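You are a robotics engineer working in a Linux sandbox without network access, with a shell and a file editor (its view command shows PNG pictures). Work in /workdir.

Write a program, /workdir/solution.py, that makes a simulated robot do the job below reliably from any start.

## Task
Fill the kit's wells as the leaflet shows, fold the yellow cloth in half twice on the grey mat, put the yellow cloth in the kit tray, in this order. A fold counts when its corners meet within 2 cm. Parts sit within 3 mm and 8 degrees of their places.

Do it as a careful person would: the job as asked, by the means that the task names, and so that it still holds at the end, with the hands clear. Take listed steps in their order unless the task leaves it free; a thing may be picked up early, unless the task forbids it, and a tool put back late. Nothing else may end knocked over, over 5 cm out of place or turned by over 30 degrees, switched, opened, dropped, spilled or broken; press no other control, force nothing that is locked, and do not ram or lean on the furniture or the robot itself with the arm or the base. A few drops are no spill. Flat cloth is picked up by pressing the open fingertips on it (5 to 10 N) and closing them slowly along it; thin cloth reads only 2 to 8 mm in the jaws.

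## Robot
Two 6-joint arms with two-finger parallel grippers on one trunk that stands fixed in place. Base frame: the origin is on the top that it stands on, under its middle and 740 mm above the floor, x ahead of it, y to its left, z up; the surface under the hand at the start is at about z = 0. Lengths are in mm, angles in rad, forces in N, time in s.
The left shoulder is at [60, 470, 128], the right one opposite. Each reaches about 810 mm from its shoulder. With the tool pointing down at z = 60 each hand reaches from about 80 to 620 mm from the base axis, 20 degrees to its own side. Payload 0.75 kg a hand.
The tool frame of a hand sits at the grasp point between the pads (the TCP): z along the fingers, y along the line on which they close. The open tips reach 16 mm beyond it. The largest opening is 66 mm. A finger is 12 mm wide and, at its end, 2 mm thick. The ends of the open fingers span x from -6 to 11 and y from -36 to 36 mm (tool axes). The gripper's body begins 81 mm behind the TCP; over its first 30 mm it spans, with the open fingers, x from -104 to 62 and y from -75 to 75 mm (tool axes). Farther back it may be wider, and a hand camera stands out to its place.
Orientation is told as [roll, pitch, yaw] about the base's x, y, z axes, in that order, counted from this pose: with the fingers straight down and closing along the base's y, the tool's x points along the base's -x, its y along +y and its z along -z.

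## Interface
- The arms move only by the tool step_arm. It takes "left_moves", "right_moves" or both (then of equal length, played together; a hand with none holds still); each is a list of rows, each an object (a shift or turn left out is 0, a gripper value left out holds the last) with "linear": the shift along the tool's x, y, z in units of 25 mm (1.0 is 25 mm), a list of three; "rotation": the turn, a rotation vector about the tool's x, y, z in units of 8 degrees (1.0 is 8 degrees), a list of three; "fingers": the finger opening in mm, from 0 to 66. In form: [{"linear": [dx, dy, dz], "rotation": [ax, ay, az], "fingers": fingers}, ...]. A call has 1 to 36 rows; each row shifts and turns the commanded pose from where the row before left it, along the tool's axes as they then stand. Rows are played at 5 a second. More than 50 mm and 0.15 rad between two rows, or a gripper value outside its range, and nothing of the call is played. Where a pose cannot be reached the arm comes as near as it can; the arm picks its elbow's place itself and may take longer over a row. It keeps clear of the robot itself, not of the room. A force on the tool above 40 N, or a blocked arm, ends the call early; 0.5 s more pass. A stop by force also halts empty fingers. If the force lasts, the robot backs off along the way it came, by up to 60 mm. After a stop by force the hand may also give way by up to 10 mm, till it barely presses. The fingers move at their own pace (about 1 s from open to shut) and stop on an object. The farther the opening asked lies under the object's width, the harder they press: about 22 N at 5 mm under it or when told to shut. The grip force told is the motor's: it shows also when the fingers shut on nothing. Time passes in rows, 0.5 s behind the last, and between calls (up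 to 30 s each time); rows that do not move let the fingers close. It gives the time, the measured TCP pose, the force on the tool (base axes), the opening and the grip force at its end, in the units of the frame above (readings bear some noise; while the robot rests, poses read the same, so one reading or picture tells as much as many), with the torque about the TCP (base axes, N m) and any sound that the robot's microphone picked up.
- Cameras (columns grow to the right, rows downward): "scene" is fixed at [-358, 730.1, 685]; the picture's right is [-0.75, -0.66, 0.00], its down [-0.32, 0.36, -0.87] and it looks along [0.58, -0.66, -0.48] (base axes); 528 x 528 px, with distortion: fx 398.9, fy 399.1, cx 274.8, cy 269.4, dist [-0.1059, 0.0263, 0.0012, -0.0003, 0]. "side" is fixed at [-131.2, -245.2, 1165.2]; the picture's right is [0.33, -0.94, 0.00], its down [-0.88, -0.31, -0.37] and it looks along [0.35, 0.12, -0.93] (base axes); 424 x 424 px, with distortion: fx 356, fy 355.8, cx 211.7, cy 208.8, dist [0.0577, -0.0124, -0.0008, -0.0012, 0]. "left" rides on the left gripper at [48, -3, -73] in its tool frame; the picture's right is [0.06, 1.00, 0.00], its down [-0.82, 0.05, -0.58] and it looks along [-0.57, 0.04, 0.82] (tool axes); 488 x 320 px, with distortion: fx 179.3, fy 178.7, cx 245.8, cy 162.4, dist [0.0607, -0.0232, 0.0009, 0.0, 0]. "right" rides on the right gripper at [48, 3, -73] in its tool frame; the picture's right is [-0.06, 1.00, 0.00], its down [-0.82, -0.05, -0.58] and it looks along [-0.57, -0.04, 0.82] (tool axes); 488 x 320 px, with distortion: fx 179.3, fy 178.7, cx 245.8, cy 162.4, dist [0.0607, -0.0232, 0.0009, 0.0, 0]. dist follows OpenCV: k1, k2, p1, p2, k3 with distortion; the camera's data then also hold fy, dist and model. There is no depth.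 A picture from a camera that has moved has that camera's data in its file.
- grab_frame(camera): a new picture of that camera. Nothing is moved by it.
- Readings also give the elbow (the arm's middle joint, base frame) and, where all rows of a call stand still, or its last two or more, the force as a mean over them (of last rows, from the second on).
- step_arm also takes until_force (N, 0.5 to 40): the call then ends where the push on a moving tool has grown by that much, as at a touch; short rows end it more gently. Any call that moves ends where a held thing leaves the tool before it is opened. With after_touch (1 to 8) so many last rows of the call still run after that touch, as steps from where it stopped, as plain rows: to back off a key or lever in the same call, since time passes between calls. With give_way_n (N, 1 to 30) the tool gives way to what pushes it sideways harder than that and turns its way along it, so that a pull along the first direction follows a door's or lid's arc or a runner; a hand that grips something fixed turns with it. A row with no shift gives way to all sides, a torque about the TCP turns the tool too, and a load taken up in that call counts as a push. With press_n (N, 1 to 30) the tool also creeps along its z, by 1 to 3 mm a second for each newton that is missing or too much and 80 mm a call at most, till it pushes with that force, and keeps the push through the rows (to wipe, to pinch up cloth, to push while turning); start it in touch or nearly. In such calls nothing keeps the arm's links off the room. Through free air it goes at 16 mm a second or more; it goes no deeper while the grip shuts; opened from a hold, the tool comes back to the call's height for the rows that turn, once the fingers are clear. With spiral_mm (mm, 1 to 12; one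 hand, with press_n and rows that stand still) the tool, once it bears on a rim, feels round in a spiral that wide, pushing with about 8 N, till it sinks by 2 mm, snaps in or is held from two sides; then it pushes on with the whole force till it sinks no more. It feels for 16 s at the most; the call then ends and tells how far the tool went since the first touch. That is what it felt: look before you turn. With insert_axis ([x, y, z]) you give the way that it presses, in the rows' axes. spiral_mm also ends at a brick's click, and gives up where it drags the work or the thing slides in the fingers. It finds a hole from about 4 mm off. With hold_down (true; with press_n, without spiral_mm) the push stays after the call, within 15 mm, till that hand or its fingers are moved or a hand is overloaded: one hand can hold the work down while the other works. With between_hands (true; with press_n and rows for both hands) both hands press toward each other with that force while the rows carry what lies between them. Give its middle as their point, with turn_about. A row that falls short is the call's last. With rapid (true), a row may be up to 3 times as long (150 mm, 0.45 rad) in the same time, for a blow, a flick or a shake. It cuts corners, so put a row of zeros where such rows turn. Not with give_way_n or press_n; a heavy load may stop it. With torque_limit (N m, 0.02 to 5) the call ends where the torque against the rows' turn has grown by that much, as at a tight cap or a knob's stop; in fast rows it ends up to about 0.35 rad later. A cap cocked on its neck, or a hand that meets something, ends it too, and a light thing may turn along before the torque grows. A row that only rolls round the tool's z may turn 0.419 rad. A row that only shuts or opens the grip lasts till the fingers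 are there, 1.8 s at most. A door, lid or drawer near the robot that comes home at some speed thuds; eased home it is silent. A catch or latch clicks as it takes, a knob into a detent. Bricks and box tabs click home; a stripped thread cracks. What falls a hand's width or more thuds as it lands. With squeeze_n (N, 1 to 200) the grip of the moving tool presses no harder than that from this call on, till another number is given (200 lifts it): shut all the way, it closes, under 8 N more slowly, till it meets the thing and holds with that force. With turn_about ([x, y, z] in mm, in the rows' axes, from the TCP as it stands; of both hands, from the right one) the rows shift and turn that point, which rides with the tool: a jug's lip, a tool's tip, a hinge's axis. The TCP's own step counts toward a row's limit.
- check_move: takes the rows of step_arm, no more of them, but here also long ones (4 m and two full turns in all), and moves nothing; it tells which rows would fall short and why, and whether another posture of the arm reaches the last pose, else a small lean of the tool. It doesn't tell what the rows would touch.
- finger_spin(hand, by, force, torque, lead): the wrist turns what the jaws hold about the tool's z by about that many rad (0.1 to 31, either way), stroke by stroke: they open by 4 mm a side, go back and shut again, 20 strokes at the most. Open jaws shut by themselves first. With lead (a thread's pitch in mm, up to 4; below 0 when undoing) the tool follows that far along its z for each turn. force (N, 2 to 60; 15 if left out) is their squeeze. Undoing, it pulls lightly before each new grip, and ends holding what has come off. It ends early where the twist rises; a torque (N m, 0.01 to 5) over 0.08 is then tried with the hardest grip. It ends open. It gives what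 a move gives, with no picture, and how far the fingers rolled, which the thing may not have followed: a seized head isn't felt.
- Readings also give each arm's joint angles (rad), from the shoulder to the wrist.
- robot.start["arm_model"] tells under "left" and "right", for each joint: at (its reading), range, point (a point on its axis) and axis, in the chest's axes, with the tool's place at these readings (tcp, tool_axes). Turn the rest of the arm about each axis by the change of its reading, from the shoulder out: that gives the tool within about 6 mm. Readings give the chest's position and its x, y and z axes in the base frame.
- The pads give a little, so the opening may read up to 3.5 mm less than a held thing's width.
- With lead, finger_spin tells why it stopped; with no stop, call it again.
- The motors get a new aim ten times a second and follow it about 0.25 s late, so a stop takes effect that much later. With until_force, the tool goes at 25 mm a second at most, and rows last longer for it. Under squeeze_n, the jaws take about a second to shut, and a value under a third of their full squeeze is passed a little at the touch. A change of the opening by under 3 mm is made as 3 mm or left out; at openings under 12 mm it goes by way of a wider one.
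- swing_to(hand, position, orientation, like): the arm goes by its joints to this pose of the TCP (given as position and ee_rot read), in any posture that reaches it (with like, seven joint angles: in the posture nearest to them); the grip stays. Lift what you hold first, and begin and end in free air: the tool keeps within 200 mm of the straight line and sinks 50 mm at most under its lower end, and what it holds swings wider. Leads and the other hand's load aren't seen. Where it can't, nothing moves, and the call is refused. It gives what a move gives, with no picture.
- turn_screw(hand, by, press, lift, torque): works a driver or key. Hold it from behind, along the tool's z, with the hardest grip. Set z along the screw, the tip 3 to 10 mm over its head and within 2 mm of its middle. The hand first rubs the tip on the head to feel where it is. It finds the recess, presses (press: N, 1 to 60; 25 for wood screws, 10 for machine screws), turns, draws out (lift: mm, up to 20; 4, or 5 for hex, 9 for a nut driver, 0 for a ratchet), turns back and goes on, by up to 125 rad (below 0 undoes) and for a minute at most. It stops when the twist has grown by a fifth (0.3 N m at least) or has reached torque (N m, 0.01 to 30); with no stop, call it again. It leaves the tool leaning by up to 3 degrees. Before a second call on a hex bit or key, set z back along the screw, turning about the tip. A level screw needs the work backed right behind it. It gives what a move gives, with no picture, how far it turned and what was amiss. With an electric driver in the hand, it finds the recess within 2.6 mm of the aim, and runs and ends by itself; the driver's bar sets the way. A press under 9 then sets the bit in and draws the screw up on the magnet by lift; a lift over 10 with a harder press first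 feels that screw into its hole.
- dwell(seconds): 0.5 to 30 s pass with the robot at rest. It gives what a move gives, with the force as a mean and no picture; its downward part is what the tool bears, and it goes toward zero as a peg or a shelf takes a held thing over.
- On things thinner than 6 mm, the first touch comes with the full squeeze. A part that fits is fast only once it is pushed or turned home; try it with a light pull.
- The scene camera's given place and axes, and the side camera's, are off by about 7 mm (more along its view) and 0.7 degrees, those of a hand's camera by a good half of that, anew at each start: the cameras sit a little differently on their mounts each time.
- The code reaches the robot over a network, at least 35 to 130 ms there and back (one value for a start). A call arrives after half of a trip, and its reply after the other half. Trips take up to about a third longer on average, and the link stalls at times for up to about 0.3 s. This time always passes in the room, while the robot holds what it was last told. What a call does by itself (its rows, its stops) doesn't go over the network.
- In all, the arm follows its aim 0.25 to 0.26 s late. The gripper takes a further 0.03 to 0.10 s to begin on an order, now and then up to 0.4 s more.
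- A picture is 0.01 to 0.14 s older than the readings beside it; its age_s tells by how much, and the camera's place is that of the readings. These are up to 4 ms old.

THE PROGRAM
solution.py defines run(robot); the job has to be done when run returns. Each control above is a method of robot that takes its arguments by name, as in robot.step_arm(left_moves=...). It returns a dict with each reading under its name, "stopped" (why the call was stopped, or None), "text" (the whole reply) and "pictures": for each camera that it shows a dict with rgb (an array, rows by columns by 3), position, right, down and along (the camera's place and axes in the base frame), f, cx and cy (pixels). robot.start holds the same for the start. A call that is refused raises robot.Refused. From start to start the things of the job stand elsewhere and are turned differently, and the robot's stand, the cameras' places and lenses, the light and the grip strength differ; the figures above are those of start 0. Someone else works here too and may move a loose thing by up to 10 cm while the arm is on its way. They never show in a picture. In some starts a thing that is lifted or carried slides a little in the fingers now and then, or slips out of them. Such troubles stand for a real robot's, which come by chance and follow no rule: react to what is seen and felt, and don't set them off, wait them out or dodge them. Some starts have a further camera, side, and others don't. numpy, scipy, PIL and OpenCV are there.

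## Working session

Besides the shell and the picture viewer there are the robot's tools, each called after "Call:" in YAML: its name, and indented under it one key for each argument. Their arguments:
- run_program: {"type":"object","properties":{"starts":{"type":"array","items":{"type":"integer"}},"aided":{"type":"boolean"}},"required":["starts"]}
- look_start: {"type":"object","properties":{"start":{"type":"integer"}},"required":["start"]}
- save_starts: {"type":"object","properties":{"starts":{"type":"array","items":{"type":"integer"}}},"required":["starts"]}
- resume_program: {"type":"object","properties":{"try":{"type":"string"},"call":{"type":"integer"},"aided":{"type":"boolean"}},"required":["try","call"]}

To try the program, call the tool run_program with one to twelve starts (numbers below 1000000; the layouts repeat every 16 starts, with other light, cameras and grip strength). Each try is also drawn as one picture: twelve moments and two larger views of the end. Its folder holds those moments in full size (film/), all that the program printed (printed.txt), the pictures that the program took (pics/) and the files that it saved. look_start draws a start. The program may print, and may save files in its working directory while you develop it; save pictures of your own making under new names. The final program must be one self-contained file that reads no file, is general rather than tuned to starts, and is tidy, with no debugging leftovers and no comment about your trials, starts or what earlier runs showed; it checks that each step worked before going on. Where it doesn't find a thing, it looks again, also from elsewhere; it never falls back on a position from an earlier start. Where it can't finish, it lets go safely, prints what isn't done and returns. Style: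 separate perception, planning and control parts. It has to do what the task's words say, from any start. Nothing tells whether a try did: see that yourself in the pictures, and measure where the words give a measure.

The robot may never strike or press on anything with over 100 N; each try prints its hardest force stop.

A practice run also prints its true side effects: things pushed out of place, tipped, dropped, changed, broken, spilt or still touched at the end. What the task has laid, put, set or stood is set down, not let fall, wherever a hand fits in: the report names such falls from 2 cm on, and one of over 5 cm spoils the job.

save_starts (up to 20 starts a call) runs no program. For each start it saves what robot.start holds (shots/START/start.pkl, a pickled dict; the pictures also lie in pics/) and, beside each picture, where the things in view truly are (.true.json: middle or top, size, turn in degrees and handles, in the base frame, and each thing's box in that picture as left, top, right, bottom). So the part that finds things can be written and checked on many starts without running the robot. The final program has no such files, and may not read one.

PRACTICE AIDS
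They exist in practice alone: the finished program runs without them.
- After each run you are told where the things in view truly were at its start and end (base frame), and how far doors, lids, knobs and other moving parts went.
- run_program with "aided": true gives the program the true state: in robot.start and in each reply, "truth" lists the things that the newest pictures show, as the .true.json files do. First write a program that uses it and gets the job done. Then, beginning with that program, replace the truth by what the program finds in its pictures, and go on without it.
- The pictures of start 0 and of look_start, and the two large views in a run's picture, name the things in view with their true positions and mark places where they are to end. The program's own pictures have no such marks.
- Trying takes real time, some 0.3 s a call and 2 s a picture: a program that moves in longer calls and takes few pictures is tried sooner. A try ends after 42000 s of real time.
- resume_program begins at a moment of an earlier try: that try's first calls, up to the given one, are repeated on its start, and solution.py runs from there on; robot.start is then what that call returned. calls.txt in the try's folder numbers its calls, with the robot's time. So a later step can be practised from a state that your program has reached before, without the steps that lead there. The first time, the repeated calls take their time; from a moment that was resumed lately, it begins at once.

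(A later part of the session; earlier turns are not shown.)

```bash
cd /workdir; cat src/60_control.py
```

```text
# ======================================================================================
# Control: moving the hands
# ======================================================================================

ROW_SHIFT, ROW_TURN, MOST_ROWS = 25.0, 8 * DEG, 36
OTHER = {"left": "right", "right": "left"}
OUT_OF_REACH = "out of reach"
PARKS = {"left": tool_pose([300, 400, 230], -60 * DEG), "right": tool_pose([260, -330, 230], 45 * DEG)}


class Hand:
    """One arm as it is driven: where it is, and what it has been told.

    The joints stop short of their aim by their friction and hang below it by the arm's weight, so
    the pose that is commanded leads the wanted one by both.
    """

    PLAY = np.array([4.5, 8, 8, 0.5, 1, 5]) * 1e-3
    GIVE = np.array([0, 2.2, 3.2, 13, 13, 0]) * 1e-6

    def __init__(self, name, start):
        self.name = name
        self.arm = Arm(start["arm_model"][name], np.array(start["chest position"]))
        self.take(start)
        self.arm.mount = self.read.inverse() * View(start["pictures"][name]).read_pose
        self.command = self.read
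        self.lead, self.bias = np.zeros(6), np.zeros(6)
        self.aim, self.push = self.joints, 0.0

    def take(self, reply):
        roll, pitch, yaw = reply[self.name + "_ee_rot"]
        self.read = tool_pose(reply[self.name + "_position"], yaw, pitch, roll)
        self.joints = self.arm.read_joints(self.read)
        self.gap, self.squeeze = reply[self.name + "_finger_gap"], reply[self.name + "_gripper_force"]
        self.holds = self.squeeze > 4 and self.gap > 0.7
        self.force = np.array(reply[self.name + "_wrist_force"])

    @property
    def pose(self):
        """Where the tool truly is."""
        return self.arm.true_pose(self.joints)

    @property
    def goal(self):
        """Where the tool was last meant to be."""
        return self.arm.true_pose(self.aim)

    @property
    def surfaces(self):
        return self.arm.surfaces(self.joints, hand_points(self.gap))

    def sag(self, q):
        return np.array([0, 0.002 + 0.018 * self.arm.levers(q)[0], 0.010, 0, 0, 0])

    def give(self, q):
        """How far the joints give way to the force with which the fingertips are to push on the table."""
        if not self.push:
            return 0
        heights = np.array([self.arm.read_pose(q + step)(TIP)[2] for step in 1e-3 * np.eye(6)]) - self.arm.read_pose(q)(TIP)[2]
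        return self.GIVE * self.push * heights * 1e3

    def row_to(self, q):
        """The row that brings the joints from their last aim to q, or as far toward it as a row can."""
        self.lead = np.clip(self.lead + 5 * (q - self.aim), -self.PLAY, self.PLAY)
        self.aim = q
        step = self.command.inverse() * self.arm.read_pose(self.arm.within_reach(q + self.lead + self.bias - self.sag(q) - self.give(q)))
        shift, turn = step.p, rotation_vector(step.R)
        share = 1 / max(norm(shift) / 49.5, norm(turn) / 0.148, 1)
        self.command = self.command * Pose(share * shift, rotation(share * turn))
        return {"linear": (share * shift / ROW_SHIFT).tolist(), "rotation": (share * turn / ROW_TURN).tolist()}

    def restart(self, command):
        """Goes on from where the joints are, the robot's commanded pose being this one."""
        self.command, self.aim = command, self.joints
        self.lead, self.bias = np.zeros(6), np.zeros(6)

    def go_on(self):
        """Goes on after the robot has made the pose in which it rests its commanded one."""
        self.command, self.aim, self.bias = self.read, self.joints, self.sag(self.joints)

    def accept(self):
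        """Takes the place where the joints have come to rest as their aim, without moving them."""
        self.bias = self.arm.read_joints(self.command) - self.joints - self.lead + self.sag(self.joints)
        self.aim = self.joints


class Driver:
    """Plays paths of true tool poses on the robot and takes pictures."""

    def __init__(self, robot):
        self.robot = robot
        self.hands = {name: Hand(name, robot.start) for name in ("left", "right")}
        self.arms = {name: hand.arm for name, hand in self.hands.items()}

    def take(self, reply):
        for hand in self.hands.values():
            hand.take(reply)
        return reply

    def look(self, camera):
        view = View(self.robot.grab_frame(camera=camera)["pictures"][camera])
        if camera in self.hands:
            hand = self.hands[camera]
            view.hand, view.gap = camera, hand.gap
            view.joints = hand.arm.read_joints(view.read_pose * hand.arm.mount.inverse())
            view.pose = hand.arm.true_pose(view.joints) * hand.arm.true_mount()
            view.hide_fingers(hand.arm.true_mount())
            view.hide_small(self.hands[OTHER[camera]].surfaces[0], 16)
        return view

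    def synchronise(self, name):
        """Makes the commanded pose known again, by a swing to where the hand is."""
        hand = self.hands[name]
        hand.restart(hand.arm.read_pose(hand.arm.within_reach(hand.joints - hand.sag(hand.joints))))
        angles = Rotation.from_matrix(hand.command.R @ POINTING_DOWN).as_euler("xyz")
        try:
            self.take(self.robot.swing_to(hand=name, position=hand.command.p.tolist(), orientation=angles.tolist()))
        except self.robot.Refused:
            LOG("refused sync")

    def play(self, paths, gaps=None, **options):
        """Plays lists of joint angles, one for each row, and gives why that was stopped, if it was.

        gaps gives a hand's opening, or a list of openings for the rows.
        """
        count = max(len(path) for path in paths.values())
        for first in range(0, count, MOST_ROWS):
            moves, commanded = {}, {}
            for name, path in paths.items():
                hand, rows = self.hands[name], []
                commanded[name] = [hand.command]
                for index in range(first, min(first + MOST_ROWS, count)):
                    rows.append(hand.row_to(path[min(index, len(path) - 1)]))
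                    commanded[name].append(hand.command)
                    if gaps and name in gaps:
                        openings = np.atleast_1d(gaps[name])
                        rows[-1]["fingers"] = float(np.clip(openings[min(index, len(openings) - 1)], 0, FULL_GAP))
                moves[name + "_moves"] = rows
            reply = self.take(self.robot.step_arm(**moves, **options))
            stopped = reply["stopped"]
            if stopped:
                for name in paths:
                    hand = self.hands[name]
                    if "on the row's line" in stopped:
                        hand.restart(nearest_on_path(commanded[name], hand.read.p))
                    else:
                        hand.go_on()
                return stopped
            short = [name for name in paths if any(key.startswith(name + " hand out of reach") for key in reply)]
            for name in short:
                LOG("SHORT", [v for k, v in reply.items() if "out of reach" in k])
                self.synchronise(name)
            if short:
                return OUT_OF_REACH
        return None

    def move(self, routes, speed=200.0, gaps=None, rest=0, **options):
        """Moves hands together along straight lines through poses, and waits rest rows."""
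        routes = {name: [self.hands[name].goal] + (route if isinstance(route, list) else [route]) for name, route in routes.items()}
        paths = joint_paths(self.arms, routes, speed)
        return self.play({name: path + path[-1:] * rest for name, path in paths.items()}, gaps, **options)

    def swing(self, scene, name, pose, gap):
        """Takes a hand that stands free to a pose, keeping clear of all things and of the other arm."""
        hand = self.hands[name]
        for _ in range(3):
            rows = free_swing(hand.arm, scene, hand.aim, hand.arm.joints(pose), hand_points(max(gap, hand.gap)), self.hands[OTHER[name]].surfaces)
            if self.play({name: rows}, {name: gap}) in (None, OUT_OF_REACH):
                return
            self.move({name: hand.goal.shifted(25 * Z)}, speed=60)
        raise Hindered("a hand met something")

    def settle(self, goals, point=TIP, tolerance=0.6, tries=3, upright=0.3):
        """Corrects hands that stand free near their goals till a point of the tool is within tolerance; its height counts by upright."""
        for _ in range(tries):
            off = {}
            for name, goal in goals.items():
                self.hands[name].accept()
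                miss = self.hands[name].pose(point) - goal(point)
                if norm(miss * [1, 1, upright]) > tolerance:
                    off[name] = goal if upright else goal.shifted(np.clip(miss[2], -3, 3) * Z)
            if not off:
                return
            self.move(off, speed=20)

    def grip(self, gaps, **options):
        """Opens or shuts fingers where the hands stand."""
        self.take(self.robot.step_arm(**{name + "_moves": [{"fingers": float(gap)}] for name, gap in gaps.items()}, **options))

    def shut_slowly(self, names):
        """Shuts hands in small steps where they stand."""
        first = max(self.hands[name].gap for name in names)
        rows = [{"fingers": float(gap)} for gap in np.r_[np.linspace(first, 13, 2 + int(first / 7))[1:], 0, 0]]
        if self.take(self.robot.step_arm(**{name + "_moves": rows for name in names}))["stopped"]:
            for name in names:
                self.hands[name].go_on()
            self.slide_fingers(dict.fromkeys(names, 0), 0)
        self.await_shut(names)

    def await_shut(self, names):
        """Waits till fingers that were told to shut have come to press."""
        for _ in range(3):
            if min(self.hands[name].squeeze for name in names) < 1.5:
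                LOG("awaits", [(self.hands[name].gap, self.hands[name].squeeze) for name in names])
                self.take(self.robot.dwell(seconds=0.5))

    def slide_fingers(self, sides, gap, **options):
        """Opens or shuts hands slowly, moving each so that its finger on one side (1 or -1, along y) stays put, or rises to keep the other up."""
        hands = {name: self.hands[name] for name in sides}
        starts = {name: (hand.goal, hand.gap) for name, hand in hands.items()}

        def pose_at(name, opening):
            start, first = starts[name]
            shift = sides[name] * (first - opening) / 2 * start.R[:, 1]
            return start.shifted(shift + max(-2 * shift[2], 0) * (opening > first) * Z)

        for _ in range(4):
            ends = {name: np.maximum([hand.gap, gap], 13) for name, hand in hands.items()}
            count = 2 + int(max(np.ptp(pair) for pair in ends.values()) / 5.5)
            openings = {name: np.r_[np.linspace(*ends[name], count)[int(hand.gap > 13):], gap, gap] for name, hand in hands.items()}
            paths = {name: [hand.arm.joints(pose_at(name, opening)) for opening in openings[name]] for name, hand in hands.items()}
            if not self.play(paths, openings, **options):
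                return

    def press(self, names, force, thickness=3):
        """Pushes fingertips down with a force that have just been set on the table, or on cloth of up to some thickness."""
        for name in names:
            hand = self.hands[name]
            hand.aim, hand.push = hand.arm.joints(hand.goal.shifted(np.clip(hand.pose(TIP)[2] - 1, 0, thickness) * Z)), force
        self.play({name: [self.hands[name].aim] * 2 for name in names})

    def relax(self):
        for hand in self.hands.values():
            hand.push = 0.0

    def retire(self):
        """Sets down what the hands hold, opens them and takes them clear of all things."""
        self.relax()
        for name, hand in self.hands.items():
            self.synchronise(name)
            if hand.holds:
                self.move({name: hand.goal.shifted(-hand.goal(TIP)[2] * Z)}, speed=22, until_force=6)
                self.grip({name: min(hand.gap + 15, FULL_GAP)})
            self.move({name: hand.goal.shifted(max(150 - hand.goal.p[2], 0) * Z)}, speed=80)


class Worker:
    """Moves one hand about among the things on the table."""

    def __init__(self, driver, scene, name):
        self.driver, self.scene, self.name = driver, scene, name
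        self.hand = driver.hands[name]
        self.load = np.zeros((0, 3))

    def move(self, route, gap=None, **options):
        return self.driver.move({self.name: route}, gaps=None if gap is None else {self.name: gap}, **options)

    def travel(self, goal, gap=None, without=()):
        """Brings the hand over all things to the goal, or as near above it as there is room."""
        body = np.r_[hand_points(gap or self.hand.gap), hand_points(self.hand.gap), self.load]
        route = route_over(self.hand.arm, self.scene, self.hand.goal, goal, body, 14, without)
        if route[0].p[2] > self.hand.goal.p[2] + 3:
            self.move(route[0], speed=120)
        return self.move(route[1:], gap)

    def look_round(self, spots, gap=None, without=()):
        """Views of these spots of the table, each from two sides and from above all parts."""
        views = []
        for spot in spots:
            for pose in lookouts(self.hand.arm, spot):
                self.travel(pose, gap, without)
                views.append(self.driver.look(self.name))
        return views
```

```bash
cd /workdir; cat src/55_cloth_plans.py
```

```text
# ======================================================================================
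# Planning: sweeps with the cloth
# ======================================================================================

# How a hand may lean: about the line on which its fingers close, and toward the inner finger.
LEVEL_LEANS = grid([0, -7, 7, -14, 14, -21, 21, -28, 28], [0]) * DEG
FREE_LEANS = np.r_[grid([0, -7, 7, -14, 14, -21, 21, -28, 28, -38, 38, -50, 50], [0]), grid([0, -14, 14, -28, 28, -42, 42], [-18, 18]),
                   grid([0, -20, 20, -38, 38], [-38, 38])] * DEG
HOVER = 90.0
RELEASE_GAP, DRAW_OFF, PACKET_DRAW = 13.0, 24.0, 14.0
IMPOSSIBLE = -500


@dataclass
class Stop:
    """A place that the fingertips pass and the way from them in which the inner finger lies.

    The hand may turn from that way by play.  If it is to be level, both fingertips are equally high, unless a tilt lowers the outer one.
    """
    point: np.ndarray
    inner: np.ndarray
    play: float = 0.0
    level: bool = False
    tilt: float = 0.0


@dataclass
class Sweep:
    """The tool poses of one hand from its pinch to its release; side is that of the inner finger along the tool's y."""
    poses: list
    surfaces: list
    side: int
    gap: float
    merit: float


def rate(room, ease=1.0):
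    """What it costs to have this little room round an arm, and this little ease in its joints."""
    return room - 16 + 30 * np.minimum(ease - 0.3, 0) - 1e3 * ((room < 2) | (ease < 0.04))


class Choices:
    """All ways in which a hand can stand at each of its stops, and how good they are by room and reach."""

    def __init__(self, arm, scene, stops, gap, side):
        self.side, self.gap, self.stages = side, gap, []
        for stop in stops:
            body = tips = hand_points(gap if stop is stops[0] else 8)
            if stop is stops[-1] and self.stages:
                body = np.r_[body, hand_points(RELEASE_GAP + 5)[::2] - side * DRAW_OFF * Y]
            leans = FREE_LEANS if self.stages and not stop.level else LEVEL_LEANS
            stances = np.array([(*lean, turn) for lean in leans for turn in {0, -stop.play, stop.play}])
            yaw = bearing(side * stop.inner) - np.pi / 2
            poses = [tool_pose(stop.point, yaw + turn, pitch, side * (stop.tilt - toward)) * Pose(-TIP) for pitch, toward, turn in stances]
            lowest = 0.1 if self.stages else stop.point[2] + 0.1
            poses = [pose.shifted(max(lowest - pose(tips)[:, 2].min(), 0) * Z) for pose in poses]
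            joints = np.array([arm.joints(pose) for pose in poses])
            ease = np.array([arm.margin(q) for q in joints])
            kept = np.flatnonzero(ease >= min(0.04, ease.max()))
            poses, surfaces = [poses[index] for index in kept], np.float32([arm.surfaces(q, body) for q in joints[kept]])
            merit = rate(self.room(scene, surfaces), ease[kept]) - 5 * norm(stances[kept] * [1, 1.5, 3])
            if not self.stages:
                above = [arm.joints(pose.shifted(HOVER * Z)) for pose in poses]
                merit += rate(self.room(scene, np.array([arm.surfaces(q, body) for q in above])), np.array([arm.margin(q) for q in above])) / 2
                merit -= 20 * stances[kept, 0] ** 2
            good = np.argsort(-merit)[:40]
            self.stages.append(([poses[index] for index in good], joints[kept][good], surfaces[good], merit[good], stances[kept, 0][good]))

    @staticmethod
    def room(scene, surfaces):
        return room_for(scene, np.maximum(surfaces[:, 0], [-np.inf, -np.inf, 0]))

    def best(self, stiffness, others=None):
        """The best sweep, if twisting the cloth costs stiffness and the other arm has these surfaces at the stops."""
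        totals, trails, last = np.zeros(1), [[]], None
        for index, (_, joints, surfaces, merit, pitches) in enumerate(self.stages):
            if others is not None:
                merit = merit + rate(room_beside(others[index], surfaces))
            table = totals[:, None] + merit
            if last is not None:
                steps = abs(last[0][:, None] - joints)[..., 3:].max(-1)
                table = table - 6 * steps - 1e3 * (steps > 2.6) - stiffness * abs(last[1][:, None] - pitches)
            totals, trails, last = table.max(0), [trails[before] + [choice] for choice, before in enumerate(table.argmax(0))], (joints, pitches)
        chosen = list(zip(self.stages, trails[totals.argmax()]))
        return Sweep([stage[0][choice] for stage, choice in chosen], [stage[2][choice] for stage, choice in chosen],
                     self.side, self.gap, totals.max())


def merit_of(sweeps):
    return sum(sweep.merit for sweep in sweeps.values())


def best_sweeps(arms, scene, stops, gap, stiffness):
    """The best way to take one hand, or both together, through their stops, leaning as room and reach need."""
    choices = {name: [Choices(arms[name], scene, own, gap, side) for side in (1, -1)] for name, own in stops.items()}

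    def best(name, others=None):
        return max((choice.best(stiffness, others) for choice in choices[name]), key=lambda sweep: sweep.merit)

    alone = {name: best(name) for name in stops}
    if len(stops) == 1 or merit_of(alone) < IMPOSSIBLE:
        return alone
    plans = []
    for first, second in itertools.permutations(stops):
        plan = {first: best(first, [[stop.point + np.outer(np.arange(0, 240, 20), Z)] * 2 for stop in stops[second]])}
        for name, other in ((second, first), (first, second), (second, first)):
            plan[name] = best(name, plan[other].surfaces)
        plans.append(plan)
    return max(plans, key=merit_of)


def is_clear_between(arms, scene, sweeps):
    """Whether there is room and reach on the legs from stop to stop too."""
    paths = joint_paths(arms, {name: sweep.poses for name, sweep in sweeps.items()}, 200)
    surfaces = {name: np.array([arms[name].surfaces(q, hand_points(8)) for q in path]) for name, path in paths.items()}
    if len(sweeps) == 2 and min(room_beside(*pair) for pair in zip(*surfaces.values())) <= 0:
        return False
    return all(Choices.room(scene, surfaces[name]).min() > 0 and min(map(arms[name].margin, path)) > -0.1 for name, path in paths.items())


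def plan_sweeps(arms, scene, stops, gap, stiffness=0.0):
    """The sweeps through the stops; None if there is no room or reach for them."""
    for part in ({name: own[:1] for name, own in stops.items()}, stops):
        sweeps = best_sweeps(arms, scene, part, gap, stiffness)
        if merit_of(sweeps) < IMPOSSIBLE:
            return None
    if not is_clear_between(arms, scene, sweeps):
        LOG("not clear between")
        return None
    return sweeps


# ======================================================================================
# Planning: what to do with the cloth
# ======================================================================================

SPREAD_GAP, FOLD_GAP, ARCH_GAP, STOW_GAP = 42, 44, 62, 38
ARCH_DRAW, ARCH_HEIGHTS = 45, {"right": 22, "left": 13}
# How far from the packet's free end the inner finger stands to clasp its fold, and the tilt that takes the outer one under it.
CLASP_REACH, CLASP_TILT = 130, 10 * DEG
# Where the folded edge is laid, the best place first, and the way there: x in that place's frame, z, and a swerve in degrees.
STRIP_PLACES = [placed(x, y, -37 * DEG) * Pose(50 * X) for x, y in ((210, 112), (212, 124), (198, 112), (200, 126), (225, 124))]
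STRIP_WAY = [(-178, 155, 0), (-158, 129, 0), (-113, 117, 0), (-22, 26, 0), (0, 7, 0)]
PACKET_PLACES = [placed(x, y, yaw * DEG) for x, y, yaw in ((182, 58, -128), (190, 55, -135), (172, 72, -135), (195, 70, -128), (172, 58, -150))]
PACKET_WAY = [(-190, 155, -20), (-170, 129, -20), (-133, 116, 0), (-48, 25, 0), (-30, 11, 0), (0, 9, 0)]
BEHIND_FOLD = -57 * X
OPENING_PLACE = np.array([230.0, 140.0, 0.0])


@dataclass
class Move:
    """Something to do with the cloth: the hands' sweeps, where its middle will lie then, and how hard the fingertips press at first."""
    kind: str
    sweeps: dict
    middle: np.ndarray
    force: float

    @property
    def is_drag(self):
        """Whether the cloth is only drawn over the table, from one stop to another."""
        return all(len(sweep.poses) == 2 for sweep in self.sweeps.values())

    @property
    def summit(self):
        """The number of the highest stop, at which the cloth is left a moment to come to rest."""
        return int(np.argmax([pose(TIP)[2] for pose in next(iter(self.sweeps.values())).poses]))


def turning(start, end, share):
    return heading(bearing(start) + share * wrap(bearing(end) - bearing(start)))


def line_across(start, end):
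    """A frame midway between two points with its y toward the second, and half their distance."""
    return placed(*(start + end)[:2] / 2, bearing(np.cross(end - start, Z))), norm(end - start) / 2


def middle_line(outline, way):
    """The same for the line that halves the cloth across this way."""
    tips = outline.quad(way)
    return line_across(*(tips[[0, 3]] + tips[[1, 2]]) / 2)


def gate_of(scene):
    """A frame in the gap between the mast and the nearest part in its well, with its x on the way into the tray's bay."""
    part = min(PARTS, key=lambda part: norm(scene.tray(part.well.p)))
    well = at_height(scene.tray(part.well.p), 0)
    return line_across(ROBOT_FOOTPRINTS[0][2] * unit(well), well - part.radius * unit(well))[0]


def edge_options(outline, creased):
    """Pairs of corners to lift the cloth by, anticlockwise, those first that are likeliest to be the ends of one of its edges.

    Each comes with whether that is sure, which it isn't near the creased places.
    """
    corners, options = outline.corners(), []
    merits = {corner: corner.merit * all(norm((corner.tip - place)[:2]) > 70 for place in creased) for corner in corners}
    for first, second in itertools.permutations(corners, 2):
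        edge, way = outline.edge(first, second), unit(second.tip - first.tip)
        if len(edge) <= len(outline.points) / 2 and 225 < norm(second.tip - first.tip) < 345:
            passed = max([c.merit for c in corners if 0 < (c.place - first.place) % len(outline.points) < len(edge) + 30], default=0)
            bow = abs(np.cross(edge - first.tip, way)[:, 2]).max()
            straight, whole = np.exp(-(bow / 30) ** 2), np.exp(-((norm(np.diff(edge, axis=0)).sum() - CLOTH_SIDE) / 30) ** 2)
            sure = min(merits[first], merits[second]) > 0.45 + 0.2 * way[1] and bow < 24 and whole > 0.5
            options.append((merits[first] + merits[second] + straight + whole - 0.5 * passed + sure * (3 - way[1] / 2), first, second, sure))
    return [option[1:] for option in sorted(options, key=lambda option: -option[0])]


def spread_stops(pinches, place):
    """Stops that lift the cloth till it hangs from both hands, and lay it out along a frame's x, with the held edge tucked in at its origin."""
    way = np.sign(place.R[0, 0])
    ends = np.array([pinches[name].point for name in ("right", "left")])
    across, half, stops = unit(ends[1] - ends[0]), norm(ends[1] - ends[0]) / 2, {}
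    inner = np.sign(pinches["left"].inner @ np.cross(across, Z)) * way * place.R[:, 0]
    path = [(-268, 300), (-258, 240), (-215, 218), (-113, 105), (-40, 25), (0, 6)]
    for name, side in (("right", -1), ("left", 1)):
        pinch = pinches[name]
        halfway = (ends.mean(0) + place(path[0][0] * X)) / 2 + side * (half - 3) * turning(across, way * place.R[:, 1], 0.5)
        stops[name] = [pinch, Stop(pinch.point - side * 3 * across + 70 * Z, pinch.inner, 20 * DEG),
                       Stop(halfway + 220 * Z, turning(pinch.inner, inner, 0.5), 20 * DEG)]
        stops[name] += [Stop(place([x, way * side * half, z]), inner) for x, z in path]
    return stops


def folding_stops(line, spots, place, way):
    """Stops that pinch the cloth at spots along a frame's y, lift it till its halves hang together, and lay it down by a way to a place.

    Its free end brushes the table in passing and so trails flat, and the rest comes down drawn tight.
    With a swerve the left hand starts farther back, turned by that angle about the right one, and so brushes longer.
    """
    stops = {}
    for name, y in spots.items():
        slack = y - np.sign(y)
        stops[name] = [Stop(line(y * Y), -line.R[:, 0]), Stop(line([0, slack, 153]), -line.R[:, 0])]
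        for x, z, swerve in way:
            frame = place * placed(x, spots["right"], swerve * DEG)
            stops[name].append(Stop(frame([0, slack - spots["right"], z]), -frame.R[:, 0], level=z < 30))
    return stops


def skimming(layers):
    """How far above the table the fingertips begin to feel for the top one of so many layers."""
    return (1.5 + 2 * layers) * Z if layers else 0 * Z


def in_a_row(made, kind):
    return len(list(itertools.takewhile(lambda move: move.startswith(kind), made[::-1])))


class ClothPlanner:
    """Gives the moves for which there is room and reach, the best first."""

    def __init__(self, arms, scene):
        self.arms, self.scene = arms, scene
        far_edge = grid([132], np.linspace(-170, 170, 12), [5])
        squares = [placed(x, 165, 0) for x in range(255, 210, -5)]
        self.square = next((square for square in squares if room_for(scene, square(far_edge)) > 10), squares[-1])

    def next_moves(self, outline, form, spoilt, made, left_at):
        """Moves that bring the job on from a form of the cloth, or undo it if it is spoilt.

        made lists the kinds of move so far, and left_at is where the fingers last let go.
        """
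        if spoilt:
            is_strip = outline.shape()[0][-1] > 0.75 * CLOTH_SIDE
            yield from self.openings(outline) if is_strip else self.peels(outline)
            yield from self.shifts(outline, OPENING_PLACE)
        elif form != SHEET:
            yield from self.second_folds(outline) if form == STRIP else self.stows(outline)
            yield from self.shifts(outline, (STRIP_PLACES if form == STRIP else PACKET_PLACES)[0](BEHIND_FOLD))
        elif outline.has_form(SHEET, np.clip(1.5 * (len(made) - 12), 0, 12)):
            yield from self.first_folds(outline)
        if spoilt or form == SHEET:
            yield from self.opening_moves(outline, made, left_at)

    def opening_moves(self, outline, made, left_at):
        pulled, slid, share = in_a_row(made, "pull"), in_a_row(made, "slide"), outline.area / CLOTH_SIDE ** 2
        if (in_a_row(made, "spread") and share > 0.75) or (0 < slid < 3 and share < 0.95):
            way = 1 if made[-1].endswith("near") else -1
            for sign in (1, -1):
                yield from itertools.islice(self.unrollings(outline, sign * way), 1)
        pulls = self.pulls(outline, left_at[-1] if pulled else np.inf)
        if len(made) < 2 or (share > 0.9 and pulled < 4):
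            yield from itertools.islice(pulls, 1)
        doubled = share < 0.7 and any(kind.startswith("spread") for kind in made)
        for first, second, sure in edge_options(outline, [] if pulled or slid else left_at)[:5]:
            if (sure and share > 0.4) or pulled >= (3 if doubled else 5):
                LOG("EDGE", sure, [(c.tip[:2], WHICH(c)) for c in (first, second)])
                yield from itertools.islice(self.spreads(outline, [first.tip, second.tip], 2 * doubled if sure else 3), 1)
        yield from pulls

    def moves(self, kind, stops, middle, gap, force, stiffness=20):
        """The move through these stops, or none if it can't be made."""
        sweeps = plan_sweeps(self.arms, self.scene, stops, gap, stiffness)
        return [Move(kind, sweeps, middle, force)] if sweeps else []

    def drags(self, kind, point, shift, middle):
        """Moves that draw a point of the cloth along under the shut fingertips of either hand."""
        for name, yaw in itertools.product(self.arms, np.array([0, 90, 45, -45]) * DEG):
            yield from self.moves(kind, {name: [Stop(place, heading(yaw), level=True) for place in (point, point + shift)]}, middle, 0, 6)

    def lies_free(self, points, margin):
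        """Whether these points are on the mat and clear of all things."""
        return room_for(self.scene, points + margin * Z) > margin and (abs(self.scene.mat.inverse()(points)[:, :2]) <= MAT_HALF[:2] + 1).all()

    def pull_options(self, outline, last):
        """Corners and shifts to draw them outward by, those first that take up most slack and leave the cloth nearest to its place."""
        corners, options = outline.outer_corners(), []
        for index, corner in enumerate(corners):
            others = np.roll([other.tip for other in corners], -index, 0)[1:]
            spans, full = norm(corner.tip - others), (CLOTH_SIDE - 4) * np.sqrt([1, 2, 1])
            ways = unit(np.linspace(unit(corner.tip - others[0]), unit(corner.tip - others[2]), 9))
            for shift in (ways[:, None] * np.arange(30, 340, 15)[:, None]).reshape(-1, 3):
                goal = corner.tip + shift
                drawn = norm(goal - others)
                tips = np.r_[[goal], goal + np.minimum(drawn, full)[:, None] * unit(others - goal)]
                taken_up = np.minimum(drawn - spans, np.maximum(np.minimum(4 * (full - spans - 6), 1.2 * (full - spans) + 30), 0))
                merit = taken_up @ [1, 0.5, 1] * (0.6 + 0.4 * corner.merit) * (0.4 if norm(corner.tip - last) < 60 else 1)
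                (x, y, _), middle = self.square.inverse()([goal, tips.mean(0)])
                merit -= norm(middle * [1, 0.6, 0]) ** 2 / 60 + (abs(x) - 0.75 * abs(y)) ** 2 / 80 + 0.05 * norm(shift)
                if x < 146 and y < 222:
                    options.append((merit, corner, shift, tips))
        for _, corner, shift, tips in sorted(options, key=lambda option: -option[0]):
            trail = np.r_[np.linspace(tips, np.roll(tips, 1, 0), 12).reshape(-1, 3), np.linspace(corner.tip, tips[0], 12)]
            if room_for(self.scene, trail + 6 * Z) > 6 and self.lies_free(tips[:1], 6):
                yield corner, shift

    def pulls(self, outline, last):
        """Moves that draw a corner outward over the table."""
        for corner, shift in itertools.islice(self.pull_options(outline, last), 0, 90, 3):
            point = outline.foothold(corner.tip, corner.inward, 12)
            if point is not None:
                LOG("PULL", corner.tip, shift, WHICH(corner), round(norm(point - corner.tip)))
                yield from itertools.islice(self.drags("pull", point, shift, self.square(-20 * X)), 1)

    def shifts(self, outline, goal):
        """Moves that draw the folded cloth to a goal by its leading edge."""
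        shift = goal - outline.centre
        lead = outline.points[(unit(outline.points - outline.centre) @ shift).argmax()]
        return self.drags("shift", lead - 25 * unit(shift), shift, goal) if norm(shift) > 25 else []

    def spreads(self, outline, tips, layers):
        """Moves that lift the cloth by a pair of corners and lay it out, away from the robot or toward it.

        Where there may be several layers, they skim the top one, a little farther in.
        """
        inner = np.cross(Z, unit(tips[1] - tips[0]))
        points = [outline.foothold(tip, inner, SPREAD_GAP + 14 * bool(layers)) for tip in tips]
        if any(point is None for point in points) or norm(points[0] - points[1]) < 190:
            return
        options = [("spread away", ("right", "left"), placed(103, 0, 0))]
        options += [("spread near", ("left", "right"), placed(x, y, np.pi)) for x, y in ((-155, 40), (-145, 30), (-130, 30), (-120, 10))]
        for kind, names, place in options:
            pinches = {name: Stop(point + skimming(layers), inner, 15 * DEG * bool(layers)) for name, point in zip(names, points)}
            place = self.square * place
            if unit(pinches["left"].point - pinches["right"].point)[1] > -0.2:
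                yield from self.moves(kind, spread_stops(pinches, place), place(-130 * X), SPREAD_GAP, 0 if layers else 5, stiffness=0)

    def unrollings(self, outline, way):
        """Moves that draw the spread cloth away (way 1) or near (-1), so that a tuck in the trailing edge rolls out."""
        edge, _ = line_across(*outline.quad(way * X)[1:3])
        for shift in grid([65, 50], [0, 20, -20, 40, -40, 60, -60], [0]) @ edge.R.T:
            if self.lies_free(outline.points[::10] + shift, 4):
                stops = [Stop(edge(-25 * X) + step, edge.R[:, 1]) for step in (0, shift)]
                yield from self.moves("slide away" if way > 0 else "slide near", {"left": stops}, outline.centre + shift, 60, 6)

    def openings(self, outline):
        """Moves that spread a strip out again by the corners of its top layer."""
        along = outline.long_way(Y)
        left, right = outline.quad(np.cross(Z, along))[1:3]
        for inset in (26, 40, 12):
            yield from itertools.islice(self.spreads(outline, [left - inset * along, right + inset * along], 2), 1)

    def peels(self, outline):
        """Moves that skim the packet's top layer at its free end and draw it away from the fold, which so rolls open."""
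        gate, tray = gate_of(self.scene), self.scene.tray
        end = line_across(*outline.quad(gate.R[:, 0])[[0, 3]])[0]
        in_tray = (abs(tray.inverse()(end(42 * X))) < TRAY_RIM).all()
        start = end([42, 0, TRAY_FLOOR * in_tray]) + skimming(4)
        if in_tray:
            via = [Stop(gate([x, 0, 62]), gate.R[:, 0], 15 * DEG) for x in (40, -25)]
            options = [(via, gate * Pose(x * X)) for x in (-240, -210, -180)]
        else:
            ways = heading(np.array([80, 72, 88, 64, 96, 110]) * DEG)
            options = [([], placed(*(start + 310 * way)[:2], bearing(-way))) for way in ways if norm(start - OPENING_PLACE) < 140]
            options = [option for option in options if room_for(self.scene, option[1](grid(np.arange(-50, 300, 10), [-80, 80], [8]))) > 8]
        for via, place in options:
            stops = [Stop(start, end.R[:, 0], 15 * DEG), Stop(start + end.R @ [-15, 0, 38], end.R[:, 0], 15 * DEG)] + via
            stops += [Stop(place([x, 0, z]), place.R[:, 0], 15 * DEG) for x, z in ((-25, 45), (0, 10))]
            yield from self.moves("peel", {"right" if in_tray else "left": stops}, place(110 * X), SPREAD_GAP, 0)

    def first_folds(self, outline):
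        """Moves that pinch the flat cloth at both ends of its middle line, and lay it down as a strip."""
        line, half = middle_line(outline, X)
        for place in STRIP_PLACES:
            stops = folding_stops(line, {"right": 20 - half, "left": half - 20}, place, STRIP_WAY)
            yield from self.moves("first fold", stops, place(BEHIND_FOLD), FOLD_GAP, 8)

    def second_folds(self, outline):
        """Moves that pinch both layers of the strip at the ends of its middle line, and lay it down as a packet that faces the gate."""
        line, half = middle_line(outline, outline.long_way(gate_of(self.scene).R[:, 0]))
        for place in PACKET_PLACES:
            stops = folding_stops(line * Pose(ARCH_DRAW * Y), {"right": half - 14, "left": 18 - half}, place, PACKET_WAY)
            for name, (first, *_) in stops.items():
                stops[name][:1] = [Stop(first.point + shift, first.inner, level=True) for shift in (-ARCH_DRAW * line.R[:, 1], ARCH_HEIGHTS[name] * Z)]
            yield from self.moves("second fold", stops, place(BEHIND_FOLD), FOLD_GAP, 8)

    def stows(self, outline):
        """Moves that take the packet by its fold and draw it over the rim into the tray's bay, so low that it never hangs."""
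        gate, tray = gate_of(self.scene), self.scene.tray
        way = [Stop(gate([x, 0, z]), -gate.R[:, 0]) for x, z in ((-25, 53), (40, 58))]
        way += [Stop(tray(point), tray.R @ heading(turn * DEG), level=point[2] < 40) for point, turn in
                (((-42, 55, 58), 75), ((-38, -10, 48), 90), ((-34, -42, 30), 90), ((-32, -62, TRAY_FLOOR + 10), 90))]
        tips = outline.quad(gate.R[:, 0])
        back, edge = (tips[0] + tips[3]) / 2, line_across(*tips[1:3])[0]
        for deeper, force in ((0, 4), (2, 7), (10, 8)):
            point = edge([edge.inverse()(back)[0] + CLASP_REACH + STOW_GAP / 2 - deeper, 0, 0.5])
            point += self.scene.floor_at(point) * Z
            ahead = [stop for stop in way[:-3] if (stop.point - point) @ gate.R[:, 0] > 10] + way[-3:]
            stops = [Stop(point, -edge.R[:, 0], tilt=CLASP_TILT), Stop(point + edge.R @ [5, 0, 30], -edge.R[:, 0])] + ahead
            yield from self.moves("stow", {"right": stops}, at_height(tray(-32 * X), 0), STOW_GAP, force)


def cloth_lookouts(arm, spot, spread):
    """Tool poses from which a hand's camera sees the table round a spot, strip by strip, from as nearly above as it can."""
    toward = np.sign(arm.shoulder[1])
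    poses = []
    for x, y in np.array([(-0.45, 0.95), (0.45, 0.3), (-0.45, -0.3), (0.45, -0.95)]) * [spread, toward * spread]:
        target = at_height(spot, 0) + [x, y, 0]
        options = (gaze(arm, target + [0, toward * 70, height] + back * unit((arm.shoulder - target) * [1, 1, 0]), target, -toward * 90 * DEG)
                   for back in (0, 40, -40, 80, -80, 120, 170, 230, 300) for height in (330, 290))
        poses += itertools.islice((pose for pose in options if arm.margin(arm.joints(pose)) > 0.06), 1)
    return poses


def gaze(arm, eye, spot, yaw):
    """A tool pose with the camera at eye that has a spot in the part of its picture that the fingers leave free."""
    level = tool_pose([0, 0, 0], yaw).R
    sight, wanted = level @ unit([-0.25, 0, 1]), unit(spot - eye)
    R = rotation(unit(np.cross(sight, wanted)) * np.arccos(sight @ wanted)) @ level
    return Pose(eye - R @ arm.mount.p, R)
```

```bash
cd /workdir; wc -l /tmp/cal1.txt; ps aux | grep -v grep | grep python | head; awk '{print $1, $7,$8}' /tmp/cal1.txt | tail -55 | paste - - - -
```

```text
91 /tmp/cal1.txt
033_start83 [146.0, 149.0]	033_start84 [147.0, 150.0]	034_start85 [147.0, 150.0]	034_start86 [147.0, 149.0]
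034_start87 [147.0, 149.0]	034_start88 [147.0, 149.0]	034_start89 [148.0, 149.0]	034_start90 [147.0, 149.0]
034_start91 [147.0, 149.0]	034_start92 [147.0, 149.0]	034_start93 [147.0, 149.0]	034_start94 [147.0, 149.0]
034_start95 [147.0, 149.0]	035_start100 [147.0, 149.0]	035_start101 [147.0, 149.0]	035_start102 [147.0, 150.0]
035_start103 [147.0, 149.0]	035_start104 [147.0, 150.0]	035_start105 [147.0, 149.0]	035_start106 [147.0, 149.0]
035_start96 [148.0, 149.0]	035_start97 [147.0, 150.0]	035_start98 [147.0, 149.0]	035_start99 [146.0, 150.0]
036_start107 [147.0, 149.0]	036_start108 [147.0, 149.0]	036_start109 [146.0, 149.0]	036_start110 [147.0, 150.0]
036_start111 [147.0, 149.0]	036_start112 [147.0, 149.0]	036_start113 [147.0, 150.0]	036_start114 [147.0, 149.0]
036_start115 [147.0, 150.0]	036_start116 [147.0, 149.0]	036_start117 [147.0, 149.0]	037_start118 [147.0, 150.0]
037_start119 [148.0, 149.0]	037_start120 [147.0, 149.0]	037_start121 [147.0, 149.0]	037_start122 [147.0, 149.0]
037_start123 [147.0, 149.0]	037_start124 [147.0, 149.0]	037_start125 [147.0, 150.0]	037_start126 [147.0, 149.0]
037_start127 [147.0, 150.0]	037_start128 [148.0, 149.0]	038_start129 [147.0, 150.0]	038_start130 [146.0, 150.0]
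038_start131 [147.0, 150.0]	038_start132 [147.0, 149.0]	038_start133 [147.0, 150.0]	038_start134 [147.0, 149.0]
038_start135 [148.0, 149.0]	038_start136 [147.0, 149.0]	038_start137 [148.0, 149.0]	
```

```bash
cd /workdir; cat src/10_geometry.py | head -220; cat dev/job.py dev/harness.py
```

```text
"""Fill the cleaning kit's wells, fold the yellow cloth twice and lay it in the kit tray.

The file has five parts: geometry and the known shapes, perception, planning, control, and the job
that ties them together.  Lengths are in mm, angles in rad unless a name says otherwise.
"""
import contextlib
import copy
import itertools
from dataclasses import dataclass, field

import cv2
import numpy as np
from scipy.ndimage import gaussian_filter1d, map_coordinates, minimum_filter1d
from scipy.spatial import cKDTree
from scipy.spatial.distance import pdist
from scipy.spatial.transform import Rotation

# ======================================================================================
# Geometry and known shapes
# ======================================================================================

X, Y, Z = np.eye(3)
DEG = np.pi / 180
POINTING_DOWN = np.diag([-1.0, 1.0, -1.0])


class Unfinished(Exception):
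    """A step of the job could not be done."""


class Hindered(Unfinished):
    """A move could not be made as planned; another may do."""


def rotation(vector):
    return cv2.Rodrigues(np.asarray(vector, float))[0]


def rotation_vector(matrix):
    return Rotation.from_matrix(matrix).as_rotvec()


def norm(vectors):
    return np.linalg.norm(vectors, axis=-1)


def unit(vectors):
    vectors = np.asarray(vectors, float)
    return vectors / np.maximum(norm(vectors), 1e-9)[..., None]


def wrap(angle):
    return (angle + np.pi) % (2 * np.pi) - np.pi


def heading(angle):
    """Level unit vectors at these angles from the x axis."""
    return np.stack([np.cos(angle), np.sin(angle), np.zeros_like(angle, float)], -1)


def bearing(vector):
    return np.arctan2(vector[1], vector[0])


def at_height(point, z):
    return np.array([point[0], point[1], z], float)


def grid(*axes):
    return np.array(list(itertools.product(*axes)), float)


class Pose:
    """A rigid placement; calling it maps points from its own frame to the outer one."""

    def __init__(self, p=(0, 0, 0), R=np.eye(3)):
        self.p, self.R = np.array(p, float), np.array(R, float)

    def __call__(self, points):
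        return np.asarray(points, float) @ self.R.T + self.p

    def __mul__(self, other):
        return Pose(self(other.p), self.R @ other.R)

    def inverse(self):
        return Pose(-self.R.T @ self.p, self.R.T)

    def shifted(self, shift):
        return Pose(self.p + shift, self.R)

    def nudged(self, twist):
        """Shifted by twist[:3] and turned about its own origin by twist[3:]."""
        return Pose(self.p + twist[:3], rotation(twist[3:]) @ self.R)

    @property
    def yaw(self):
        return bearing(self.R[:, 0])

    @property
    def facing(self):
        """The yaw of a tool pose: the way that the hand's camera looks."""
        return wrap(bearing(self.R[:, 1]) - np.pi / 2)


def placed(x, y, yaw):
    """The pose of a thing that stands on the table."""
    return Pose([x, y, 0], rotation(yaw * Z))


def tool_pose(position, yaw, pitch=0.0, roll=0.0):
    """A tool pose; with no pitch and roll the fingers point down, and the camera looks along yaw."""
    return Pose(position, Rotation.from_euler("xyz", [roll, pitch, yaw]).as_matrix() @ POINTING_DOWN)


def robust_fit(residuals, start, prior, spread, scale, rounds=5):
    """Gauss-Newton fit that plays down residuals beyond scale; prior and spread hold each unknown."""
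    x = np.array(start, float)
    for _ in range(rounds):
        r = residuals(x)
        jacobian = np.array([residuals(x + step) - r for step in np.diag(spread * 1e-3)]).T * 1e3
        weight = 1 / (scale ** 2 + r ** 2) / 4
        hessian = jacobian.T @ (jacobian * weight[:, None]) + np.eye(len(x))
        x = x - spread * np.linalg.solve(hessian, jacobian.T @ (weight * r) + (x - prior) / spread)
    return x


class Arm:
    """Kinematics of one arm, and the errors by which its true pose differs from the one read.

    The errors are six joint offsets, two bends under the arm's weight, the shift and tilt of its
    foot and the shift and turn of the hand's camera.
    """

    ERROR_SPREAD = np.r_[np.array([1.5, 1, 1, 3, 2, 3, 0.5, 0.5]) * DEG, 3, 3, 2, 0.2 * DEG, 0.2 * DEG,
                         4, 4, 4, np.full(3, 0.4 * DEG)]
    ELBOW_LEAST_Y = -605.0

    def __init__(self, model, chest):
        joints = [0, 1, 3, 4, 5, 6]
        shoulder, elbow, wrist = np.array(model["point"])[[1, 3, 5]]
        self.shoulder = shoulder + chest
        self.upper, self.fore = norm(elbow - shoulder), norm(wrist - elbow)
        self.hand = norm(model["tcp"] - wrist)
        outward = np.cross(model["axis"][1], Z)
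        self.bend = np.arctan2((elbow - shoulder) @ outward, (elbow - shoulder)[2]) - model["at"][1]
        self.limits = np.array(model["range"])[joints]
        self.errors = np.zeros(len(self.ERROR_SPREAD))
        self.mount = None

    def elbow_and_wrist(self, q):
        outward = heading(q[0])
        upper, fore = q[1] + self.bend, q[1] + q[2]
        elbow = self.shoulder + self.upper * (np.sin(upper) * outward + np.cos(upper) * Z)
        return elbow, elbow + self.fore * (np.sin(fore) * outward + np.cos(fore) * Z)

    def read_pose(self, q):
        """The tool pose that the robot tells at these joint angles."""
        R = (rotation(q[0] * Z) @ rotation((q[1] + q[2]) * Y)
             @ rotation(q[3] * Z) @ rotation(q[4] * Y) @ rotation(q[5] * Z))
        return Pose(self.elbow_and_wrist(q)[1] + self.hand * R[:, 2], R)

    def read_joints(self, pose):
        """Inverse of read_pose, elbow up and wrist bent down; the arm is stretched if too short."""
        wrist = pose.p - self.hand * pose.R[:, 2] - self.shoulder
        reach = norm(wrist)
        cosines = np.array([self.upper ** 2 + reach ** 2 - self.fore ** 2, self.fore ** 2 + reach ** 2 - self.upper ** 2])
        raised, lowered = np.arccos(np.clip(cosines / (2 * reach * np.array([self.upper, self.fore])), -1, 1))
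        waist, slope = bearing(wrist), np.arccos(wrist[2] / reach)
        shoulder, fore = slope - raised - self.bend, slope + lowered
        W = (rotation(waist * Z) @ rotation(fore * Y)).T @ pose.R
        return np.array([waist, shoulder, fore - shoulder, np.arctan2(W[1, 2], W[0, 2]),
                         np.arccos(np.clip(W[2, 2], -1, 1)), np.arctan2(W[2, 1], -W[2, 0])])

    def levers(self, q):
        """How far the arm's weight hangs out from the shoulder and from the elbow, about 0 to 1."""
        fore = np.sin(q[1] + q[2])
        return np.array([0.6 * np.sin(q[1] + self.bend) + 0.4 * fore, fore])

    def joint_errors(self, q, errors):
        return errors[:6] + np.r_[0, errors[6:8] * (self.levers(q) - [0.5, 0.9]), 0, 0, 0]

    def foot_error(self, errors):
        tilt = rotation([errors[11], errors[12], 0])
        return Pose(errors[8:11] + self.shoulder - tilt @ self.shoulder, tilt)

    def true_pose(self, q, errors=None):
        errors = self.errors if errors is None else errors
        return self.foot_error(errors) * self.read_pose(q + self.joint_errors(q, errors))

    def true_mount(self, errors=None):
        """The hand camera's pose in the tool frame."""
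        return self.mount.nudged((self.errors if errors is None else errors)[13:])

    def joints(self, pose):
        """The joint readings at which the tool truly has this pose."""
        q = self.read_joints(self.foot_error(self.errors).inverse() * pose)
        return q - self.joint_errors(q, self.errors)

    def least_lean(self, waist):
        """How far the shoulder may turn back before the elbow comes near the wall."""
        return -self.bend - np.arcsin(min((self.shoulder[1] - self.ELBOW_LEAST_Y) / (self.upper * max(np.sin(waist), 1e-3)), 1))

    def margin(self, q):
        """The least angle left to a joint's end, the wall, a stretched elbow or a straight wrist."""
        return min((q - self.limits[:, 0]).min(), (self.limits[:, 1] - q).min(), q[1] - self.least_lean(q[0]),
                   q[2] - self.bend - 0.2, q[4] - 0.2, 2.0 - abs(q[3]))

    def within_reach(self, q):
        least = [-9, self.least_lean(q[0]), self.bend + 0.1, -9, -9, -9]
        return np.clip(q, np.maximum(self.limits[:, 0] + 0.02, least), self.limits[:, 1] - 0.02)

    def surfaces(self, q, body):
        """Points on the forearm and those of body, given in the tool frame: where they truly are, and where the robot takes them to be."""
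        elbow, wrist = self.elbow_and_wrist(q)
        side = np.cross(Z, heading(q[0]))
        under = unit(np.cross(wrist - elbow, side))
        forearm = np.linspace(elbow, wrist, 14)[:, None] + 35 * np.array([side, -side, under, -under])
        return np.array([np.r_[pose(body), forearm.reshape(-1, 3)] for pose in (self.true_pose(q), self.read_pose(q))])


"""the whole job under the harness: logs the truth beside what the program sees"""
import os,re
from harness import *
from prog import *
START=int(re.search(r'start(\d+)',os.getcwd()).group(1)) if 'start' in os.getcwd() else 0
def ints(a): return np.round(a).astype(int).tolist()
class TimeUp(BaseException): pass
def apart(r):
    C=r.corners(); return np.sort(norm(C[:,None]-C)[np.triu_indices(4,1)])
def hooks(r,cap=1e9,after=None):
    """after(r,cloth) runs after each look"""
    r.keep.update(looks=[],snaps=[]); survey0=P.survey; make0=P.Cloth.make; r.move=r.made=None
    def survey(d):
        scene,o=survey0(d); tc=r.truth['kit tray']['centre']; r.off=scene.tray*placed(tc[0],tc[1],0).inverse(); r.d=d
        r.keep.update(arms=d.arms,scene=scene,off=r.off); return scene,o
    def make(c,move): r.move=move; make0(c,move); r.made=move
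    def which(c):
        dist=norm((r.off(r.corners())-c.tip)[:,:2]); return f'c{dist.argmin()}@{dist.min():.0f} m{c.merit:.2f}'
    def looked(c,n):
        idx=[i for i,x in enumerate(r.calls) if x['name']=='grab_frame'][-n]; C=r.off(r.corners()); t=r.truth['yellow cloth']; s,sk,st=c.outline.shape()
        m=r.made; r.made=None; kind=m.kind if m else 'none'; r.keep['looks'].append((kind,idx,len(r.calls)))
        seen=('| seen',round(c.outline.area/900),ints(s),round(sk/DEG,1),round(st,1),'ok' if c.outline.has_form(c.form) else 'not')
        if kind in ('first fold','second fold','smooth','stow'):
            end,way=(np.mean([s.poses[i](TIP) for s in m.sweeps.values()],0) for i in (-1,-2)); laid=placed(*end[:2],bearing(end-way))
            r.say('RESULT',kind,'pairs',ints(apart(r)),'C',ints(laid.inverse()(C)),t['top_z'],*seen)
        else: r.say('LOOK',kind,n,ints(C),ints(apart(r)),t['lies_open'],t['top_z'],*seen)
        if after: after(r,c,kind)
        if r.time>cap and (c.form==0 or c.spoilt): raise TimeUp
    def snap(tag):
        m=r.move; sw=m.sweeps
        if not (tag in ('second fold pinch','clasp down','smooth pinch','stow pinch','smooth land') or (tag.endswith('pinch') and not m.force)): return
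        n0=len(r.calls); [r.d.look(n) for n in (min(sw),'scene')]; r.keep['snaps'].append((tag,n0,len(r.calls))); C=r.off(r.corners())
        if m.kind=='second fold':
            a,b=(sw[n].poses[1 if tag.endswith(('tent','down','sunk','pinch')) else -1](TIP) for n in ('left','right')); f=line_across(a,b)[0]
        elif m.kind in ('smooth','stow'):
            p=r.d.hands['right'].pose; f=placed(*p(TIP)[:2],bearing(-sw['right'].side*p.R[:,1]))
        else: f=Pose()
        r.say(tag,ints(f.inverse()(C)),[ints(f.inverse()(r.d.hands[n].pose(TIP))) for n in sorted(sw)],[r.d.hands[n].gap for n in sorted(sw)],r.truth['yellow cloth']['top_z'])
    P.survey,P.Cloth.make,P.WHICH,P.LOOKED,P.SNAP=survey,make,which,looked,snap
def job(cap=1e9,after=None,before=None):
    def body(r):
        hooks(r,cap,after)
        if before: before(r)
        P.print=lambda *a: (r.say('PRINT',*a),print(*a))
        try: P.run(r)
        except TimeUp: r.say('time up')
    return harnessed(body)
import sys,pickle,time,traceback,shutil
sys.path.insert(0,'/workdir/dev')
import numpy as np
import prog as P
np.set_printoptions(precision=1,suppress=True,linewidth=200)
class Proxy:
    """records every call; keeps the truth; say() writes to log.txt"""
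    def __init__(s,robot):
        s._r=robot; s.start=robot.start; s.Refused=robot.Refused; s.calls=[]; s.truth={}; s.t0=time.time(); s.time=0; s.f=open('log.txt','w'); s.keep={}; s.n=0; s.dump=open('log.pkl','wb')
        s._note('start',{},robot.start); shutil.copy('/workdir/dev/prog.py','prog_used.py')
    def _note(s,name,kw,r):
        for t in r.get('truth',[]) or []:
            if 'centre' in t and not(t['name']=='leaflet' and t['centre'][1]>500): s.truth[t['name']]=t
        s.time=r.get('time',s.time); s.last=r
        pickle.dump(dict(name=name,kw=kw,reply=dict(r),truth=dict(s.truth),time=s.time),s.dump); s.calls.append(dict(name=name))
    def __getattr__(s,name):
        if name.startswith('_'): raise AttributeError(name)
        def call(**kw):
            r=getattr(s._r,name)(**kw); s.n+=1; s._note(name,kw,r)
            if r.get('stopped') and 'until_force' not in kw: s.say('STOP',r['stopped'][:150])
            return r
        return call
    def say(s,*a): print(f'[{s.n} {s.time:.0f}s]',*a,file=s.f,flush=True)
    def corners(s): return np.array(s.truth['yellow cloth']['own_corners'])
    def save(s): pickle.dump(dict(keep=s.keep),s.dump); s.dump.flush(); s.say('real',round(time.time()-s.t0))
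def harnessed(body):
    def run(robot):
        r=Proxy(robot); P.LOG=r.say; P.ROBOT=r
        try: body(r)
        except BaseException: r.say(traceback.format_exc()); print(traceback.format_exc().splitlines()[-1][:80])
        finally: r.save()
    return run
```

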